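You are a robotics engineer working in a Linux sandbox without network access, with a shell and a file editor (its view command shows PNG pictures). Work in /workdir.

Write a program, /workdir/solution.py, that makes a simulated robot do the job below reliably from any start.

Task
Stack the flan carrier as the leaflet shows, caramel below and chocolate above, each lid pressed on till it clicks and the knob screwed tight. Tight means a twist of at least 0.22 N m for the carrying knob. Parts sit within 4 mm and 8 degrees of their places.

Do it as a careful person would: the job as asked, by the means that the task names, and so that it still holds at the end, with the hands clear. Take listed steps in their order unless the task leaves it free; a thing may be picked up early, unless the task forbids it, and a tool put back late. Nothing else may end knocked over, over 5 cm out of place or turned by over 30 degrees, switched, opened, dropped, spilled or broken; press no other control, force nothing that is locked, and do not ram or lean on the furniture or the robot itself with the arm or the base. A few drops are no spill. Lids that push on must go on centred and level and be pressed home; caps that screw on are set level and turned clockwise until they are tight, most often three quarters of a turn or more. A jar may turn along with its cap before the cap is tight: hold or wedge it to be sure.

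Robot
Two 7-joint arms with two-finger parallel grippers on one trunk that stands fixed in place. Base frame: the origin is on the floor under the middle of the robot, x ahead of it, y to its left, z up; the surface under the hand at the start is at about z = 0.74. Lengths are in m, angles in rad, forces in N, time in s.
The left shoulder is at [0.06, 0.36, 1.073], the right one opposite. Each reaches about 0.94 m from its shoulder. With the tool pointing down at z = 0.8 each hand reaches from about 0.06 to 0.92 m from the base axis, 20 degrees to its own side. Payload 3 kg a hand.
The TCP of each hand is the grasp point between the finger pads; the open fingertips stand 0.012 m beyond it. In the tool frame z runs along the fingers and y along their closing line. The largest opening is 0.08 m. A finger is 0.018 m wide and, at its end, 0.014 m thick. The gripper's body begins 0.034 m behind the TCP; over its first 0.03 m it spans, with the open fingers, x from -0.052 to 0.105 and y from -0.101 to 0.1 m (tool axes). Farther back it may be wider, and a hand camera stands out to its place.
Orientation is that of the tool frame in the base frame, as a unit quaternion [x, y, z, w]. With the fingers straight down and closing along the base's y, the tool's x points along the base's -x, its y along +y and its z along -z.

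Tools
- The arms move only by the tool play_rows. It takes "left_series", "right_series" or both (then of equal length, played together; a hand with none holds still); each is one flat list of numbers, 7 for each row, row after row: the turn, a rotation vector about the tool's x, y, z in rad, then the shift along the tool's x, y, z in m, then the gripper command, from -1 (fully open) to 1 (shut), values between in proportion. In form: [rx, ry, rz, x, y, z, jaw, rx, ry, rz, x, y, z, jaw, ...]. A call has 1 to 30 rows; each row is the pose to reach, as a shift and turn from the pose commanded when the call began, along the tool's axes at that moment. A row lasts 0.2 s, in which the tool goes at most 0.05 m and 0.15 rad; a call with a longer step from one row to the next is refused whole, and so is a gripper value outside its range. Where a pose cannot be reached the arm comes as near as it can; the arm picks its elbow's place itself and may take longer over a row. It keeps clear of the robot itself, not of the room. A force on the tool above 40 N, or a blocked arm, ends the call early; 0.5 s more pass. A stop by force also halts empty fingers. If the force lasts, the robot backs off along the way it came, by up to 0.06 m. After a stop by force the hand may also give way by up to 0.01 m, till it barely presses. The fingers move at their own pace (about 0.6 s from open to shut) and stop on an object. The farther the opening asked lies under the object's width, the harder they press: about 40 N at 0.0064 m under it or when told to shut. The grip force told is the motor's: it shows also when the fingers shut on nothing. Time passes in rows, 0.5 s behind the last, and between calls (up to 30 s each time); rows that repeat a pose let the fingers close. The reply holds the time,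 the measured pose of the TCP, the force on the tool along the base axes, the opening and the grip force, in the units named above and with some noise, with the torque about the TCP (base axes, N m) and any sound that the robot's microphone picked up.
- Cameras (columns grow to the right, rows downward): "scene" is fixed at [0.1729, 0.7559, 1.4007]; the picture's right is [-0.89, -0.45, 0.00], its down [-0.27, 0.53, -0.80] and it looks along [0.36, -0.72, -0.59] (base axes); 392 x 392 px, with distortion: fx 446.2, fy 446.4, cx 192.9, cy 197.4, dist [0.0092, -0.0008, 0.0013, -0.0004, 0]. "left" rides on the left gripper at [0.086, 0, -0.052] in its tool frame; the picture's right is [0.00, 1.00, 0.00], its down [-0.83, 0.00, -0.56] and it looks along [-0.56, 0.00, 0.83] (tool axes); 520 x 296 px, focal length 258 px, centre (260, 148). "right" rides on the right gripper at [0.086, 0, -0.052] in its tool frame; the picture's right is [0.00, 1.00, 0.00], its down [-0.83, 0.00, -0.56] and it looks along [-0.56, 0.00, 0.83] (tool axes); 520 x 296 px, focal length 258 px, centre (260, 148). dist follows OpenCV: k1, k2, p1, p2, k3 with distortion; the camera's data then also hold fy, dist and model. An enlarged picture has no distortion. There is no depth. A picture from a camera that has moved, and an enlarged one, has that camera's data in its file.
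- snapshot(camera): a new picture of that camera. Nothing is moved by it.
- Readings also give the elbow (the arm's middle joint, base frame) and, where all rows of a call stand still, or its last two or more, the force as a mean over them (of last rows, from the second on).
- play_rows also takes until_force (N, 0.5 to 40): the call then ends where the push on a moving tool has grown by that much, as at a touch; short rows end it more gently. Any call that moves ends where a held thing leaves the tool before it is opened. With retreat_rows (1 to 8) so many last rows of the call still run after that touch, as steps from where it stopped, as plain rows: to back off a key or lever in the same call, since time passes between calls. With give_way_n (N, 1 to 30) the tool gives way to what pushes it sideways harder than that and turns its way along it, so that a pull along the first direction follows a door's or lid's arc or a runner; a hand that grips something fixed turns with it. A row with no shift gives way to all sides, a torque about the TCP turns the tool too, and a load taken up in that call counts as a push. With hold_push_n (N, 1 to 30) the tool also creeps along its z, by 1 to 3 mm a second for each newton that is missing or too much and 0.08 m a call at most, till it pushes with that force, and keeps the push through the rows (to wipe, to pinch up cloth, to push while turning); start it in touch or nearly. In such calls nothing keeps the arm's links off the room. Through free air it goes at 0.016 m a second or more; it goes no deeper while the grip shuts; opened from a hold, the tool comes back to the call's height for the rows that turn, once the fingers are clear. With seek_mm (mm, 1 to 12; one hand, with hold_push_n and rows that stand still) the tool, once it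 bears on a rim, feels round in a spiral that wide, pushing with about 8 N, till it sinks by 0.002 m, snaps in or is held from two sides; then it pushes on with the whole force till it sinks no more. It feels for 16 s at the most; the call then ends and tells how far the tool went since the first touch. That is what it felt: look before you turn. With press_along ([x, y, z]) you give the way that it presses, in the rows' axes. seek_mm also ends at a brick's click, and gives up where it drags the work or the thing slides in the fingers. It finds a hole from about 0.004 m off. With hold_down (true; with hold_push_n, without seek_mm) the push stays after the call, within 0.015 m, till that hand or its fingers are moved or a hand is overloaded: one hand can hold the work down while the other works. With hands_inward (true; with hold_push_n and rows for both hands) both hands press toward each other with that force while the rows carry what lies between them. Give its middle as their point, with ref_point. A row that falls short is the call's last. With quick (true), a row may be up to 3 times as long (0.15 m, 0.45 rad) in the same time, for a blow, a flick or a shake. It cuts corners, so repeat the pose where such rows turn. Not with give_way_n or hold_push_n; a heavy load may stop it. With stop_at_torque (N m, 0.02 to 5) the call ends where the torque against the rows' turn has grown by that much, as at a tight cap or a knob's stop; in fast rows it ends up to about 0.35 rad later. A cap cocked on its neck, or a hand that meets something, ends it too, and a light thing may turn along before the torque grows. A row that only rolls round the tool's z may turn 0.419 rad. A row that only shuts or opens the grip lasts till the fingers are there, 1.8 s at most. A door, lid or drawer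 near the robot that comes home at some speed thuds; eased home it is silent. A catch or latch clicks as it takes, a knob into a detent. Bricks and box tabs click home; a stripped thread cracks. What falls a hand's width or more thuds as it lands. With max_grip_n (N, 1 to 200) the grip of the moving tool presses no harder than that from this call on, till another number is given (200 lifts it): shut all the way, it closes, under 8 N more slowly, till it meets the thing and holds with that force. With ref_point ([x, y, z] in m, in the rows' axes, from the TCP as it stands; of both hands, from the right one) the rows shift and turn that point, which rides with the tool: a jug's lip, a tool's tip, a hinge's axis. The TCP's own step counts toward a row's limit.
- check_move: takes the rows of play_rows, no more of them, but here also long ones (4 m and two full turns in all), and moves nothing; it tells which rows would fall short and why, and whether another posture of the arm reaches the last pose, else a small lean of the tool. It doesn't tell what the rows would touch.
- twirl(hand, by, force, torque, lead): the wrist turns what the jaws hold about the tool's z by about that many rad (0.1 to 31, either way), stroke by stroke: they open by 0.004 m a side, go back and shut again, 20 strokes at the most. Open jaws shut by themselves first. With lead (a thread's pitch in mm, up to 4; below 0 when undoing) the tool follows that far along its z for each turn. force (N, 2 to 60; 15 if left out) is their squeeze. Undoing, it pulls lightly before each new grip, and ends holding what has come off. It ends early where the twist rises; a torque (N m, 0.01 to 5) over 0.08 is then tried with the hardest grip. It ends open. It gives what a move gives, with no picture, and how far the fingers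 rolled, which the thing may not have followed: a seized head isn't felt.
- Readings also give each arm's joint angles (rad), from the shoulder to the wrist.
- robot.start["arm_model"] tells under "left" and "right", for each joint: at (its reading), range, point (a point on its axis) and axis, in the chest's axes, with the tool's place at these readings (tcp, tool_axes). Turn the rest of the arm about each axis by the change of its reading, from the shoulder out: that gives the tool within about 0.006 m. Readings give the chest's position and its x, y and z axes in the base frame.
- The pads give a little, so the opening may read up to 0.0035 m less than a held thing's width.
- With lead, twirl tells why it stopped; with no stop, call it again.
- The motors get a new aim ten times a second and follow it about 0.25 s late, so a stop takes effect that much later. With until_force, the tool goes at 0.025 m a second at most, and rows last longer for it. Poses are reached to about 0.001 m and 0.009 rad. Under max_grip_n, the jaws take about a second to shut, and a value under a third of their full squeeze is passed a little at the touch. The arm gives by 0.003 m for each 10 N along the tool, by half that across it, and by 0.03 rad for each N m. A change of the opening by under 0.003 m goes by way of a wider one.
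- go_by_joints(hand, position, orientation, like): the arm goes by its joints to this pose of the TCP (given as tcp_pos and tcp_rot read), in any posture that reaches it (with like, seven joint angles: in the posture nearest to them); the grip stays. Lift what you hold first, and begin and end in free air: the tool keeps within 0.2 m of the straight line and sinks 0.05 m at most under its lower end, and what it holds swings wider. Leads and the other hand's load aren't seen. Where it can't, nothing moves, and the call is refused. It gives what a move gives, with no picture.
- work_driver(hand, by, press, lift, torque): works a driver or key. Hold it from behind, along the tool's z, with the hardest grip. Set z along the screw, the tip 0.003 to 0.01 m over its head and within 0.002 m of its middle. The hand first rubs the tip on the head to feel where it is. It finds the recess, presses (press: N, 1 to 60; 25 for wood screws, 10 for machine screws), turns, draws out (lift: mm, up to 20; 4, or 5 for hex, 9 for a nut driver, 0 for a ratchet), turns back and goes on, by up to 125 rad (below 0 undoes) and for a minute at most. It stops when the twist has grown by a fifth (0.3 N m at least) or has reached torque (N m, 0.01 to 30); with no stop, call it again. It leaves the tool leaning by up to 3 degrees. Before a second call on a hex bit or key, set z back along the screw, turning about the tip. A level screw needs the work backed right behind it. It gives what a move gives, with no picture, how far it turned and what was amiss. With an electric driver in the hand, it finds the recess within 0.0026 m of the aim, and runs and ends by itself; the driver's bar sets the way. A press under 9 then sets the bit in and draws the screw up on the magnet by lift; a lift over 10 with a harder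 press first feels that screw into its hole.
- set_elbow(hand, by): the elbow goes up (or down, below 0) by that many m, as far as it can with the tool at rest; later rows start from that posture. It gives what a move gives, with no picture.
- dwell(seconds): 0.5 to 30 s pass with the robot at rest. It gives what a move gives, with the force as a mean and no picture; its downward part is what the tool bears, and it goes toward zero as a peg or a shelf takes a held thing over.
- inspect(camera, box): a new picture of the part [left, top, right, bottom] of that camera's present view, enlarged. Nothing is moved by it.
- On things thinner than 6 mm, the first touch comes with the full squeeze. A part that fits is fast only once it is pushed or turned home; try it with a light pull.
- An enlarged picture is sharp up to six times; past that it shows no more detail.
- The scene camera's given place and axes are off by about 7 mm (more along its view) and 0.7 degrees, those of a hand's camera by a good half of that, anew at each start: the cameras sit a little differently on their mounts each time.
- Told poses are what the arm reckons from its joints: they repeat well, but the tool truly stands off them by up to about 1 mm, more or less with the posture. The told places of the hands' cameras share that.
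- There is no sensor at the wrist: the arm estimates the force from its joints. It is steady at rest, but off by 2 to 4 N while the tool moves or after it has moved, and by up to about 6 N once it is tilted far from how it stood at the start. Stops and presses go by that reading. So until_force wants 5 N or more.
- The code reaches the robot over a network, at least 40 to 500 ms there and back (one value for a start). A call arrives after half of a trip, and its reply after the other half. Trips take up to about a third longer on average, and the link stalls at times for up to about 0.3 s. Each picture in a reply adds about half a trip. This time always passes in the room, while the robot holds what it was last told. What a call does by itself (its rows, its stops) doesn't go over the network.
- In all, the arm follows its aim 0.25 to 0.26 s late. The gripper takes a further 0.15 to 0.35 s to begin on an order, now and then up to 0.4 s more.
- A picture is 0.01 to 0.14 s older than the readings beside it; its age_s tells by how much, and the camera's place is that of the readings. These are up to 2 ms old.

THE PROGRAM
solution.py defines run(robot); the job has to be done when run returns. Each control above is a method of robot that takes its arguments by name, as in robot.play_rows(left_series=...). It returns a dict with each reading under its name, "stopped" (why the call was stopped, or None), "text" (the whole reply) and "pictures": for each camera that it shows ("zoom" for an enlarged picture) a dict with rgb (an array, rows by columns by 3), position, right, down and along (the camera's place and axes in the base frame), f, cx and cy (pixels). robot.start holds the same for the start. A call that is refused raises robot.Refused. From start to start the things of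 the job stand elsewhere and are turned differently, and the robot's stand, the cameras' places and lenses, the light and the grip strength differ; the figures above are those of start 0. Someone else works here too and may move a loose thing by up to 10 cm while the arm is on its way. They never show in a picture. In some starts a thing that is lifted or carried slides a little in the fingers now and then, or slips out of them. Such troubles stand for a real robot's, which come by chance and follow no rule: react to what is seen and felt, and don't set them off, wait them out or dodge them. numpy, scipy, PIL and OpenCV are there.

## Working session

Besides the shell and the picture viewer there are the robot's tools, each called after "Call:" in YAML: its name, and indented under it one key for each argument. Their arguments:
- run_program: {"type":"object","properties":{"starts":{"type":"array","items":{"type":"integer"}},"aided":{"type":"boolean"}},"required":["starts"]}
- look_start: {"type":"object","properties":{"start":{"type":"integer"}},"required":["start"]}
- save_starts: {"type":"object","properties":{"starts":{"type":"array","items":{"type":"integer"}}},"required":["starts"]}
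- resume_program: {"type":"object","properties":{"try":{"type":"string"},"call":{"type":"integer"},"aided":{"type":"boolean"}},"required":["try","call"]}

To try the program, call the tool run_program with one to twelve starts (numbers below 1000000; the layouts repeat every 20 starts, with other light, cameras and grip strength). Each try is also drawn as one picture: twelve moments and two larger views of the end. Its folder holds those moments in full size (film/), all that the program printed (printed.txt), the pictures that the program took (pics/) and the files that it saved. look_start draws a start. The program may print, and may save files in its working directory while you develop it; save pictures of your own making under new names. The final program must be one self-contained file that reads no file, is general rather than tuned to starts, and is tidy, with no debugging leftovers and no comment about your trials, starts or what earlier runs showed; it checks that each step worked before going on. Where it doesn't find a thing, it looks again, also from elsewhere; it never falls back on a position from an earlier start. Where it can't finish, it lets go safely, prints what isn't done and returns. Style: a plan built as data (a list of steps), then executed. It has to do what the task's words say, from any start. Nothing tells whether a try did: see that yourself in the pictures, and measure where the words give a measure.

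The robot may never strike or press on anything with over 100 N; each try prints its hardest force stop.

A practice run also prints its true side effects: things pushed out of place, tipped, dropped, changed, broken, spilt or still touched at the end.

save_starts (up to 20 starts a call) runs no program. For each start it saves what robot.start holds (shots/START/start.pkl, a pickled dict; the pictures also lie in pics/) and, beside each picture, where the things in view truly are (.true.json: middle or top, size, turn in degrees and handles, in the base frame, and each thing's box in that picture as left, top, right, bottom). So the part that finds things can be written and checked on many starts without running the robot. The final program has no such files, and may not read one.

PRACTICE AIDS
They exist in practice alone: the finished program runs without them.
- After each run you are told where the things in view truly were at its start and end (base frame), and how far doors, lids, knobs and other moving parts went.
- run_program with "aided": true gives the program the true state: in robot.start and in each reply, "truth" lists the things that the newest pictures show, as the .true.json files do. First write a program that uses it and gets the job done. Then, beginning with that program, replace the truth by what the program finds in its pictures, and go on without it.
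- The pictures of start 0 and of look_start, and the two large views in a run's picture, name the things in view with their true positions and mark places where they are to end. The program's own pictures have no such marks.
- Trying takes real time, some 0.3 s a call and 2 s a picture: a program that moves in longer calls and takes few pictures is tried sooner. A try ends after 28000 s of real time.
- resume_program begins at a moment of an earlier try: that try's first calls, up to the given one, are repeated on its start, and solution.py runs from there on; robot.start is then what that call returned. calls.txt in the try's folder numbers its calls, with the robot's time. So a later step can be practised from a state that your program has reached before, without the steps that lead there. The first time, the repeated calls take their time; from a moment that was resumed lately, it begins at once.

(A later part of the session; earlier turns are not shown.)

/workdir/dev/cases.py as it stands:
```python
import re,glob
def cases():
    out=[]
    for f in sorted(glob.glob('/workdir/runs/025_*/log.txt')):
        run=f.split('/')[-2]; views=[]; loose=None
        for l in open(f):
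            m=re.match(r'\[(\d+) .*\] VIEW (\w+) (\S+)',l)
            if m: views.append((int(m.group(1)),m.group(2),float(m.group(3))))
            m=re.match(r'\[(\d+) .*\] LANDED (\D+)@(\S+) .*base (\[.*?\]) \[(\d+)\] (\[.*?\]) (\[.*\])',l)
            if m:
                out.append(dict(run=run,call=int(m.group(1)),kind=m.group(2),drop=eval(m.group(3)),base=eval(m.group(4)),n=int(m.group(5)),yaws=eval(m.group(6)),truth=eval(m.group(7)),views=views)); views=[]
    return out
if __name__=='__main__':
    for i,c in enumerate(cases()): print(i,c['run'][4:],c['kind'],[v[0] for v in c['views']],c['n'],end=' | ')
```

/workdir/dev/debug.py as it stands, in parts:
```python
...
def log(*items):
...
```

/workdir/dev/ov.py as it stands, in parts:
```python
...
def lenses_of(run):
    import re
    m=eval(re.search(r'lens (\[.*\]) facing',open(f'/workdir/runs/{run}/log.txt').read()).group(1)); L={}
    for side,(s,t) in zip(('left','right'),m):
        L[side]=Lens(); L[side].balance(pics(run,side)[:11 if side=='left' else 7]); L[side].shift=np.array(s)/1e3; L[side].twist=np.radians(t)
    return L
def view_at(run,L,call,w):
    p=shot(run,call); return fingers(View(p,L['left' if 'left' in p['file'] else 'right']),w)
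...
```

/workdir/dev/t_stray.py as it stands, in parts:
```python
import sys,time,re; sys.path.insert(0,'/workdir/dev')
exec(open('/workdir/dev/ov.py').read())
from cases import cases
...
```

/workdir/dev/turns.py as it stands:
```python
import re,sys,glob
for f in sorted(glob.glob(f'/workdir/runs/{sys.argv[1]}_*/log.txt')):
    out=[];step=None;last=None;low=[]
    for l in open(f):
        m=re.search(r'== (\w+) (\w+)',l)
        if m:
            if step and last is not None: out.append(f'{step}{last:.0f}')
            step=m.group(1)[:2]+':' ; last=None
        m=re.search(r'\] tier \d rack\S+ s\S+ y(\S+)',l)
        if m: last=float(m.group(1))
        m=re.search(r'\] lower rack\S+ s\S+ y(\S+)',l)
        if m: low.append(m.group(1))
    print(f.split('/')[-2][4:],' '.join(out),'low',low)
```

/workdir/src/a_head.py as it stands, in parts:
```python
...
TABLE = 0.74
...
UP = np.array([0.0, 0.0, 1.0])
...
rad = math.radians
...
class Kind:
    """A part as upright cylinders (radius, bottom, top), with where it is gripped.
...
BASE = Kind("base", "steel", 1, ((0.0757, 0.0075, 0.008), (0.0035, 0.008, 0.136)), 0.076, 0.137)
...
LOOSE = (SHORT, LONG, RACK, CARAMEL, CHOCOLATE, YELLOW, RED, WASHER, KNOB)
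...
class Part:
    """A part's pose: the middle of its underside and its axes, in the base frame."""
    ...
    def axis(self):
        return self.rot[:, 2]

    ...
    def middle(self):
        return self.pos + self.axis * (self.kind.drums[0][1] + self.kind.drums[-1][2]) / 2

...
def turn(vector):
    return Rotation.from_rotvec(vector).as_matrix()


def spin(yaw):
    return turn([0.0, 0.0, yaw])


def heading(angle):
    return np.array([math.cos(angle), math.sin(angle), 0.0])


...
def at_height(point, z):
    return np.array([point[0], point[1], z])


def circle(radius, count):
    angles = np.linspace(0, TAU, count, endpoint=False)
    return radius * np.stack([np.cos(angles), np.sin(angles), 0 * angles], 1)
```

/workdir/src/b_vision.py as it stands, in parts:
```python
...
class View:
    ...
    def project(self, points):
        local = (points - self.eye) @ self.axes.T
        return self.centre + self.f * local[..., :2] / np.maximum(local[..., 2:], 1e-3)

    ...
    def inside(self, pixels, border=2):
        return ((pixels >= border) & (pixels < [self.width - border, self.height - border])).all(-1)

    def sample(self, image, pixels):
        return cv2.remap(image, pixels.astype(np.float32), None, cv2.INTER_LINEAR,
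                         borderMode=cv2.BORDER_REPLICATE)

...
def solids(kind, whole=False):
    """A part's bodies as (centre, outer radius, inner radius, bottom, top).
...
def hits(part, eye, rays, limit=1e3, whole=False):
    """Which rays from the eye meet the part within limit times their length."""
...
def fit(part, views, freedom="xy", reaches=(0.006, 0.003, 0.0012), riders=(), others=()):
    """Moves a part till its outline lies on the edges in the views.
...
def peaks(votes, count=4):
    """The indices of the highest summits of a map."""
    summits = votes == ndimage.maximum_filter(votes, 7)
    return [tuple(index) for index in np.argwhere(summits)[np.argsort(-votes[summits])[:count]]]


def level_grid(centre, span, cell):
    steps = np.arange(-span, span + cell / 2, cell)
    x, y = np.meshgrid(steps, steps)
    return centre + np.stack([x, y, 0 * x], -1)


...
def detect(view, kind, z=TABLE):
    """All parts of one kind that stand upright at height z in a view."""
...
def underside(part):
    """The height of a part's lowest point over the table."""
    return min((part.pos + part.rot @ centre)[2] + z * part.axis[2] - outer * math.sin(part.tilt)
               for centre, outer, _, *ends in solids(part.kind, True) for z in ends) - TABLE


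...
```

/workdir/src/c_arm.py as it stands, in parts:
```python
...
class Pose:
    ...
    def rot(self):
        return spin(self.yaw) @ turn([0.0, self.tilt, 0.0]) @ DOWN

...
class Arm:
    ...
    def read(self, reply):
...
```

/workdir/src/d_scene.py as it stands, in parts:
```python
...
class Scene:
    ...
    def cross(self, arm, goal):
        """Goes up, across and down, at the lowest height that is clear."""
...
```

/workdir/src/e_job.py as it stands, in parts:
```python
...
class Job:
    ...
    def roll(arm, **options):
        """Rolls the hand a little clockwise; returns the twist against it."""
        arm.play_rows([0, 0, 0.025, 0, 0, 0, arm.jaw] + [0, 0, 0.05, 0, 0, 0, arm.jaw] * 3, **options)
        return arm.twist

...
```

View /tmp/m.png

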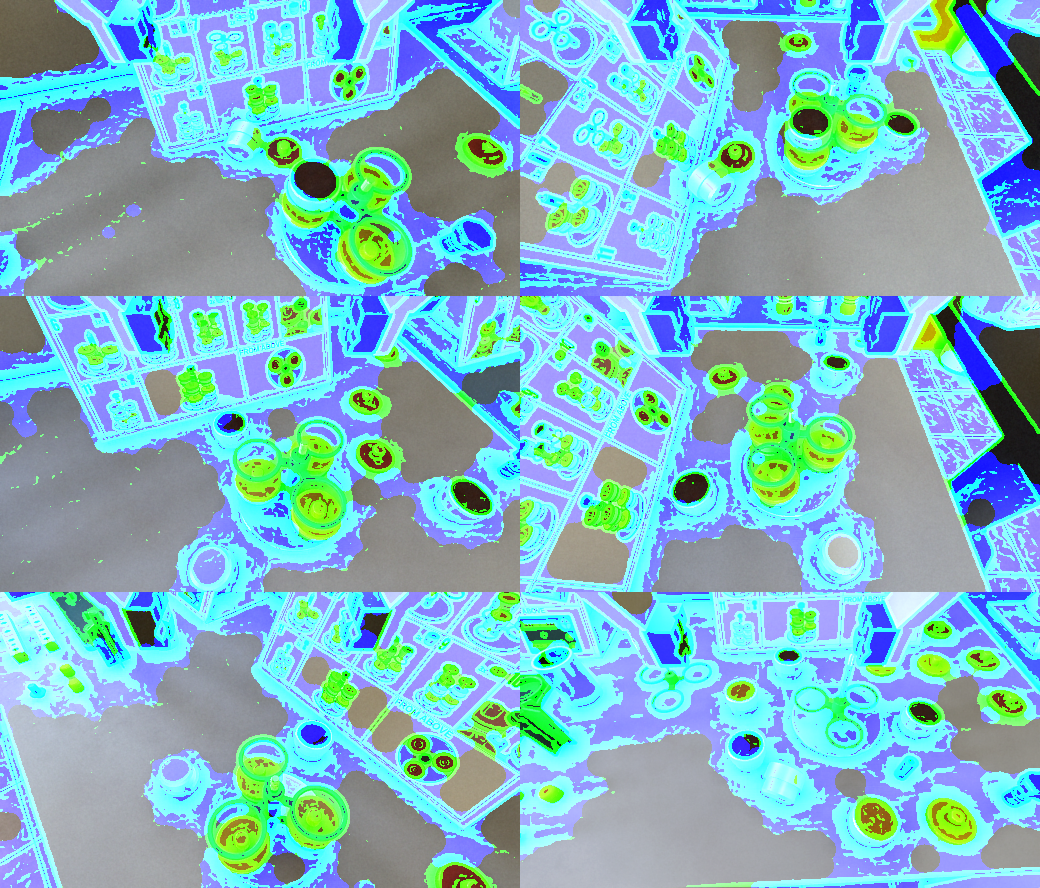

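```bash
cd /workdir && cat > /tmp/t.py <<'E'
exec(open('/workdir/dev/ov.py').read())
import time
from cases import cases
C=cases(); c=C[56]
TIN = Kind("toppled cup", "steel", 0, ((0.0227, 0.0003, 0.02), (0.0268, 0.02, 0.0398)), 0.027, 0.04)
def edge_field(image):
    image = cv2.GaussianBlur(image, (0, 0), 0.8)
    slope = cv2.Sobel(image, cv2.CV_32F, 1, 0) + 1j * cv2.Sobel(image, cv2.CV_32F, 0, 1)
    square = (slope ** 2).sum(2)
    return square / (np.abs(square) + 0.05)
def tin_matches(views, around, known):
    grid = level_grid(at_height(around, TABLE), 0.2, 0.004)
    rims = np.array([circle(outer, 16) + z * UP for outer, z in ((0.0227, 0), (0.0268, 0.02), (0.0268, 0.04))])
    poses = [Part(TIN, np.zeros(3), spin(rad(yaw)) @ turn([0, rad(tilt), 0]))
             for yaw, tilt in [(0, 180), *product(range(0, 360, 15), [84])]]
    votes = np.zeros((len(poses), *grid.shape[:2]))
    for pose in poses:
        pose.pos = -at_height(pose.middle, underside(pose) + TABLE)
    for view in views:
        edges = edge_field(view.rgb)
        edges = cv2.GaussianBlur(np.float32(np.dstack([edges.real, edges.imag])), (0, 0), 1.2)
        for vote, pose in zip(votes, poses):
            pixels = view.project(grid.reshape(-1, 1, 3) + pose.pos + rims.reshape(-1, 3) @ pose.rot.T)
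            found = view.sample(edges, pixels) @ [1, 1j] * view.inside(pixels)
            line = (pixels @ [1, 1j]).reshape(-1, 3, 16)
            along = (np.roll(line, 1, 2) - np.roll(line, -1, 2)).reshape(-1, 48)
            vote += np.maximum(-(found * along.conj() / along).real, 0).mean(1).reshape(vote.shape)
    for part in known:
        votes[:, np.linalg.norm((grid - part.pos)[..., :2], axis=2) < part.kind.radius + 0.012] = 0
    return [replace(poses[k], pos=poses[k].pos + grid[index], score=votes[k][index])
            for index in peaks(votes.max(0), 10) for k in [votes.argmax(0)[index]]]
for run,calls,base,pt in (('027_start0',(301,303,305,308),(.589,.08),(0.6595, 0.1745)),('027_start11',(430,432,434,437),(.59,.131),(0.6054, 0.1749)),(c['run'],[v[0] for v in c['views']],c['base'][:2],c['drop'])):
    L=lenses_of(run); views=[view_at(run,L,k,0.07) for k in calls]
    known=[Part(BASE,np.array([*base,TABLE]))]+[p for v in views for k in LOOSE for p in detect(v,k) if p.score>0.6]
    t=time.time(); m=tin_matches(views,pt,known); print(run,f'{time.time()-t:.1f}s')
    for g in m:
        f=fit(g,views,'xyzab' ,others=known[1:])
        print('  ',g.middle.round(3),round(math.degrees(g.tilt)),f'{g.score:.2f} ->',f.middle.round(3),round(math.degrees(f.tilt)),f'{f.score:.2f} low {underside(f)*1e3:.1f}')
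E
python /tmp/t.py
```

```text
027_start0 5.0s
   [0.752 0.155 0.767] 84 1.21 -> [0.748 0.154 0.765] 90 0.25 low -2.2
   [0.796 0.119 0.767] 84 1.15 -> [0.797 0.117 0.779] 80 0.31 low 12.7
   [0.792 0.099 0.767] 84 1.15 -> [0.791 0.102 0.761] 88 0.17 low -6.0
   [0.776 0.067 0.767] 84 1.05 -> [0.781 0.065 0.767] 79 0.22 low 0.5
   [ 0.768 -0.026  0.767] 84 1.04 -> [ 0.768 -0.026  0.767] 103 0.07 low -4.0
   [0.676 0.099 0.767] 84 1.02 -> [0.675 0.094 0.758] 89 0.14 low -9.2
   [0.764 0.015 0.767] 84 0.95 -> [0.759 0.012 0.756] 84 0.13 low -10.4
   [0.768 0.043 0.767] 84 0.93 -> [0.761 0.045 0.775] 88 0.09 low 7.7
   [0.624 0.163 0.767] 84 0.87 -> [0.628 0.157 0.764] 73 0.14 low -3.0
   [ 0.816 -0.022  0.767] 84 0.84 -> [ 0.812 -0.023  0.769] 79 0.17 low 2.7
027_start11 5.0s
   [0.529 0.255 0.76 ] 180 1.52 -> [0.529 0.257 0.757] 156 0.56 low -11.5
   [0.637 0.207 0.767] 84 1.03 -> [0.635 0.202 0.773] 101 0.20 low 3.1
   [0.773 0.039 0.767] 84 1.00 -> [0.775 0.04  0.772] 92 0.14 low 4.4
   [0.677 0.163 0.767] 84 0.97 -> [0.68  0.164 0.773] 80 0.18 low 6.1
   [0.537 0.207 0.767] 84 0.95 -> [0.54  0.204 0.761] 80 0.18 low -5.4
   [0.789 0.211 0.767] 84 0.94 -> [0.782 0.213 0.775] 63 0.37 low 5.6
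   [0.797 0.035 0.767] 84 0.94 -> [0.796 0.04  0.753] 81 0.20 low -13.9
   [0.769 0.003 0.767] 84 0.90 -> [0.774 0.004 0.773] 84 0.15 low 6.1
   [0.561 0.215 0.767] 84 0.89 -> [0.565 0.213 0.776] 102 0.17 low 5.5
   [0.613 0.039 0.767] 84 0.89 -> [0.611 0.034 0.738] 76 0.21 low -29.1
025_start57 4.0s
   [0.512 0.219 0.76 ] 180 1.10 -> [0.509 0.222 0.768] 170 0.56 low 4.4
   [0.552 0.139 0.767] 84 0.76 -> [0.548 0.148 0.788] 123 0.09 low 14.4
   [0.636 0.259 0.767] 84 0.75 -> [0.627 0.256 0.778] 66 0.12 low 9.4
   [0.552 0.183 0.767] 84 0.72 -> [0.552 0.189 0.767] 66 0.16 low -1.8
   [0.384 0.255 0.767] 84 0.72 -> [0.384 0.255 0.767] 84 0.00 low 0.0
   [0.556 0.159 0.767] 84 0.71 -> [0.553 0.16  0.767] 89 0.00 low -0.0
   [0.636 0.295 0.767] 84 0.69 -> [0.637 0.297 0.772] 96 0.12 low 3.1
   [0.552 0.099 0.767] 84 0.69 -> [0.537 0.161 0.842] 96 0.18 low 73.6
   [0.568 0.207 0.767] 84 0.69 -> [0.56  0.195 0.795] 82 0.17 low 28.0
   [0.552 0.123 0.767] 84 0.68 -> [0.55  0.125 0.775] 78 0.09 low 8.2
```

```bash
cd /workdir && cat > /tmp/t.py <<'E'
exec(open('/workdir/dev/ov.py').read())
import time
from cases import cases
C=cases(); c=C[56]
TIN = Kind("toppled cup", "steel", 0, ((0.0227, 0.0003, 0.02), (0.0268, 0.02, 0.0398)), 0.027, 0.04)
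def edge_field(image):
    image = cv2.GaussianBlur(image, (0, 0), 0.8)
    slope = cv2.Sobel(image, cv2.CV_32F, 1, 0) + 1j * cv2.Sobel(image, cv2.CV_32F, 0, 1)
    square = (slope ** 2).sum(2)
    return square / (np.abs(square) + 0.05)
def visible_edges(part, view):
    eye = (view.eye - part.pos) @ part.rot
    points, along = [], []
    for _, outer, _, low, high in solids(part.kind):
        ring = circle(outer, 20)
        bearing, half = math.atan2(eye[1], eye[0]), math.acos(min(1.0, outer / math.hypot(*eye[:2])))
        points += [ring + z * UP for z in (low, high)]
        along += [np.cross(UP, ring)] * 2
        points += [outer * heading(bearing + side) + np.outer([low + 0.004, (low + high) / 2, high - 0.004], UP) for side in (-half, half)]
        along += [np.tile(UP * outer, (3, 1))] * 2
    points, along = np.concatenate(points) @ part.rot.T + part.pos, np.concatenate(along) @ part.rot.T
    keep = ~hits(part, view.eye, points - view.eye, 0.98)
    line = (view.project(points + 0.01 * along) - view.project(points))[keep] @ [1, 1j]
    return points[keep], line.conj() / line
def tin_matches(views, around, known):
    fields = [cv2.GaussianBlur(np.float32(np.dstack([f.real, f.imag])), (0, 0), 1.0) for f in (edge_field(view.rgb) for view in views)]
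    shifts = level_grid(np.zeros(3), 0.03, 0.003).reshape(-1, 3)
    out=[]
    for centre in level_grid(at_height(around, TABLE), 0.15, 0.06).reshape(-1, 3):
        free = np.ones(len(shifts))
        for part in known:
            free *= np.linalg.norm((centre + shifts - part.pos)[:, :2], axis=1) > part.kind.radius + 0.012
        if not free.any(): continue
        found=[]
        for yaw, tilt in [(0, 180), *product(range(0, 360, 15), [83])]:
            part = Part(TIN, centre, spin(rad(yaw)) @ turn([0, rad(tilt), 0]))
            part.pos = 2*centre - at_height(part.middle, underside(part) + TABLE)
            votes, count = 0, 0
            for view, edges in zip(views, fields):
                points, lines = visible_edges(part, view)
                pixels = view.project(points + shifts[:, None])
                inside = view.inside(pixels)
                votes += (np.maximum(-(view.sample(edges, pixels) @ [1, 1j] * lines).real, 0) * inside).sum(1)
                count += inside.sum(1)
            votes = votes / np.maximum(count, 150) * free
            found.append(replace(part, pos=part.pos + shifts[votes.argmax()], score=votes.max()))
        out.append(sorted(found,key=lambda p:-p.score)[:3])
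    return sorted(out,key=lambda p:-p[0].score)
for run,calls,base,pt in (('027_start0',(301,303,305,308),(.589,.08),(0.6595, 0.1745)),('027_start11',(430,432,434,437),(.59,.131),(0.6054, 0.1749)),(c['run'],[v[0] for v in c['views']],c['base'][:2],c['drop'])):
    L=lenses_of(run); views=[view_at(run,L,k,0.07) for k in calls]
    known=[Part(BASE,np.array([*base,TABLE]))]+[p for v in views for k in LOOSE for p in detect(v,k) if p.score>0.6]
    t=time.time(); m=tin_matches(views,pt,known); print(run,f'{time.time()-t:.1f}s')
    for gs in m[:4]:
        g=gs[0]
        f=fit(g,views,'xyc',(0.003,0.002),others=known[1:])
        print('  ',g.middle.round(3),[(round(math.degrees(g.tilt)),round(math.degrees(math.atan2(g.axis[1],g.axis[0]))),round(float(g.score),2)) for g in gs],'->',f.middle.round(3),f'{f.score:.2f}')
E
python /tmp/t.py
```

```text
027_start0 8.5s
   [0.746 0.165 0.767] [(83, -45, 0.38), (83, 45, 0.33), (83, -30, 0.32)] -> [0.745 0.167 0.767] 0.67
   [0.758 0.174 0.767] [(83, -135, 0.29), (83, 45, 0.28), (83, 150, 0.27)] -> [0.758 0.176 0.767] 0.20
   [0.516 0.009 0.767] [(83, 90, 0.29), (83, 75, 0.29), (83, 60, 0.29)] -> [0.513 0.01  0.767] 0.25
   [0.806 0.114 0.76 ] [(180, 0, 0.26), (83, 0, 0.26), (83, 180, 0.25)] -> [0.804 0.12  0.76 ] 0.45
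027_start11 8.3s
   [0.527 0.256 0.76 ] [(180, 0, 0.49), (83, 60, 0.25), (83, 45, 0.25)] -> [0.528 0.255 0.76 ] 0.55
   [0.785 0.208 0.767] [(83, 0, 0.26), (83, 15, 0.24), (180, 0, 0.23)] -> [0.777 0.213 0.767] 0.24
   [0.782 0.319 0.76 ] [(180, 0, 0.25), (83, 90, 0.24), (83, 15, 0.23)] -> [0.774 0.316 0.76 ] 0.23
   [0.518 0.079 0.767] [(83, 45, 0.25), (83, 15, 0.23), (83, 30, 0.23)] -> [0.523 0.083 0.767] 0.21
025_start57 6.5s
   [0.516 0.225 0.76 ] [(180, 0, 0.4), (83, -120, 0.4), (83, 75, 0.37)] -> [0.519 0.224 0.76 ] 0.41
   [0.516 0.225 0.76 ] [(180, 0, 0.4), (83, -120, 0.39), (83, 75, 0.35)] -> [0.519 0.224 0.76 ] 0.41
   [0.513 0.231 0.767] [(83, -105, 0.38), (83, -120, 0.38), (180, 0, 0.35)] -> [0.514 0.231 0.767] 0.38
   [0.516 0.234 0.767] [(83, -120, 0.37), (180, 0, 0.36), (83, -135, 0.34)] -> [0.516 0.232 0.767] 0.33
```

```bash
cd /workdir && python - <<'E'
s=open('/tmp/t.py').read()
s=s.replace("product(range(0, 360, 15), [83])","product(range(0, 360, 20), (77, 90))")
s=s.replace("        out.append(sorted(found,key=lambda p:-p.score)[:3])\n    return sorted(out,key=lambda p:-p[0].score)","        out+=found\n    return sorted(out,key=lambda p:-p.score)[:10]")
s=s[:s.index("for run,calls,base,pt in")]
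s+='''
import re,sys
jobs=[('027_start0',(301,303,305,308),(.589,.08),(0.6595, 0.1745)),('027_start11',(430,432,434,437),(.59,.131),(0.6054, 0.1749)),(c['run'],[v[0] for v in c['views']],c['base'][:2],c['drop'])]
for run,base,nmax in (('027_start0',(.589,.08),9),('027_start11',(.59,.131),8),('027_start9',(.586,.177),5),('027_start3',(.595,.18),4)):
    snaps=[int(l.split()[0]) for l in open(f'/workdir/runs/{run}/calls.txt') if 'snapshot' in l]
    for m in list(re.finditer(r'\\[(\\d+) .*search (\\d) \\[([-\\d.]+), ([-\\d.]+)',open(f'/workdir/runs/{run}/log.txt').read()))[2:nmax]:
        jobs.append((run,[k for k in snaps if k<=int(m[1])][-int(m[2]):],base,(float(m[3]),float(m[4]))))
for run,calls,base,pt in jobs[int(sys.argv[1])::2]:
    L=lenses_of(run); views=[view_at(run,L,k,0.07) for k in calls]
    known=[Part(BASE,np.array([*base,TABLE]))]+[p for v in views for k in LOOSE for p in detect(v,k) if p.score>0.6]
    t=time.time(); m=tin_matches(views,pt,known)
    r=sorted(((fit(g,views,'xyc',(0.003,0.002),others=known[1:]),g.score) for g in m),key=lambda e:-e[0].score-e[1])
    print(run,calls[-1],np.round(pt[:2],2),f'{time.time()-t:.0f}s',[(g.middle[:2].round(3).tolist(),round(math.degrees(g.tilt)),round(math.degrees(math.atan2(g.axis[1],g.axis[0]))),round(float(v),2),round(float(g.score),2)) for g,v in r[:2]],flush=True)
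'''
open('/tmp/t2.py','w').write(s)
E
python /tmp/t2.py 0 > /tmp/o0 & python /tmp/t2.py 1 > /tmp/o1; wait; cat /tmp/o0 /tmp/o1 | sort
```

```text
025_start57 111 [0.52 0.23] 10s [([0.516, 0.228], 77, -23, 0.38, 0.67), ([0.516, 0.228], 77, -23, 0.37, 0.67)]
027_start0 308 [0.66 0.17] 12s [([0.744, 0.168], 90, -40, 0.44, 0.71), ([0.747, 0.165], 77, -39, 0.37, 0.49)]
027_start0 334 [0.47 0.06] 13s [([0.329, 0.024], 90, 179, 0.29, 0.36), ([0.332, 0.207], 90, -179, 0.26, 0.35)]
027_start0 348 [ 0.45 -0.45] 14s [([0.365, -0.448], 180, 23, 0.41, 0.57), ([0.364, -0.455], 180, -26, 0.42, 0.54)]
027_start0 357 [ 0.42 -0.25] 14s [([0.442, -0.385], 180, 42, 0.57, 0.42), ([0.438, -0.383], 90, 127, 0.35, 0.35)]
027_start0 366 [ 0.68 -0.25] 14s [([0.607, -0.39], 180, 0, 0.33, 0.4), ([0.523, -0.379], 90, -82, 0.31, 0.36)]
027_start0 378 [0.42 0.  ] 14s [([0.331, -0.138], 90, 7, 0.25, 0.31), ([0.326, 0.155], 77, 1, 0.25, 0.28)]
027_start0 389 [0.68 0.  ] 13s [([0.743, 0.168], 90, -39, 0.35, 0.58), ([0.743, 0.167], 90, -39, 0.32, 0.53)]
027_start0 404 [0.42 0.25] 14s [([0.265, 0.173], 90, 179, 0.23, 0.35), ([0.328, 0.424], 90, -178, 0.24, 0.34)]
027_start11 437 [0.61 0.17] 12s [([0.528, 0.255], 180, 1, 0.49, 0.55), ([0.78, 0.213], 77, -3, 0.28, 0.3)]
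027_start11 437 [0.61 0.17] 13s [([0.528, 0.255], 180, 1, 0.49, 0.55), ([0.78, 0.213], 77, -3, 0.28, 0.3)]
027_start11 502 [0.67 0.26] 14s [([0.526, 0.256], 180, -41, 0.44, 0.6), ([0.529, 0.255], 180, -11, 0.46, 0.52)]
027_start11 513 [0.68 0.25] 13s [([0.528, 0.256], 180, -10, 0.45, 0.58), ([0.528, 0.255], 180, -34, 0.35, 0.48)]
027_start11 524 [0.68 0.5 ] 14s [([0.562, 0.575], 180, -35, 0.39, 0.59), ([0.561, 0.574], 180, -19, 0.44, 0.51)]
027_start11 539 [0.42 0.25] 13s [([0.525, 0.26], 180, 7, 0.47, 0.42), ([0.528, 0.25], 180, 0, 0.32, 0.47)]
027_start11 557 [0.67 0.26] 13s [([0.529, 0.255], 180, 21, 0.46, 0.46), ([0.525, 0.256], 180, -19, 0.45, 0.28)]
027_start3 463 [0.68 0.05] 13s [([0.809, 0.036], 90, -81, 0.29, 0.42), ([0.811, 0.039], 180, -1, 0.32, 0.37)]
027_start3 477 [0.68 0.  ] 14s [([0.648, 0.097], 180, 26, 0.39, 0.39), ([0.815, 0.051], 77, -99, 0.34, 0.35)]
027_start9 318 [ 0.63 -0.35] 14s [([0.573, -0.437], 180, 1, 0.42, 0.49), ([0.599, -0.282], 180, -29, 0.49, 0.39)]
027_start9 327 [ 0.68 -0.25] 14s [([0.518, -0.349], 180, -21, 0.38, 0.76), ([0.601, -0.278], 180, 25, 0.53, 0.41)]
027_start9 338 [ 0.42 -0.25] 14s [([0.522, -0.35], 180, 0, 0.45, 0.49), ([0.598, -0.279], 180, -20, 0.44, 0.5)]
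```

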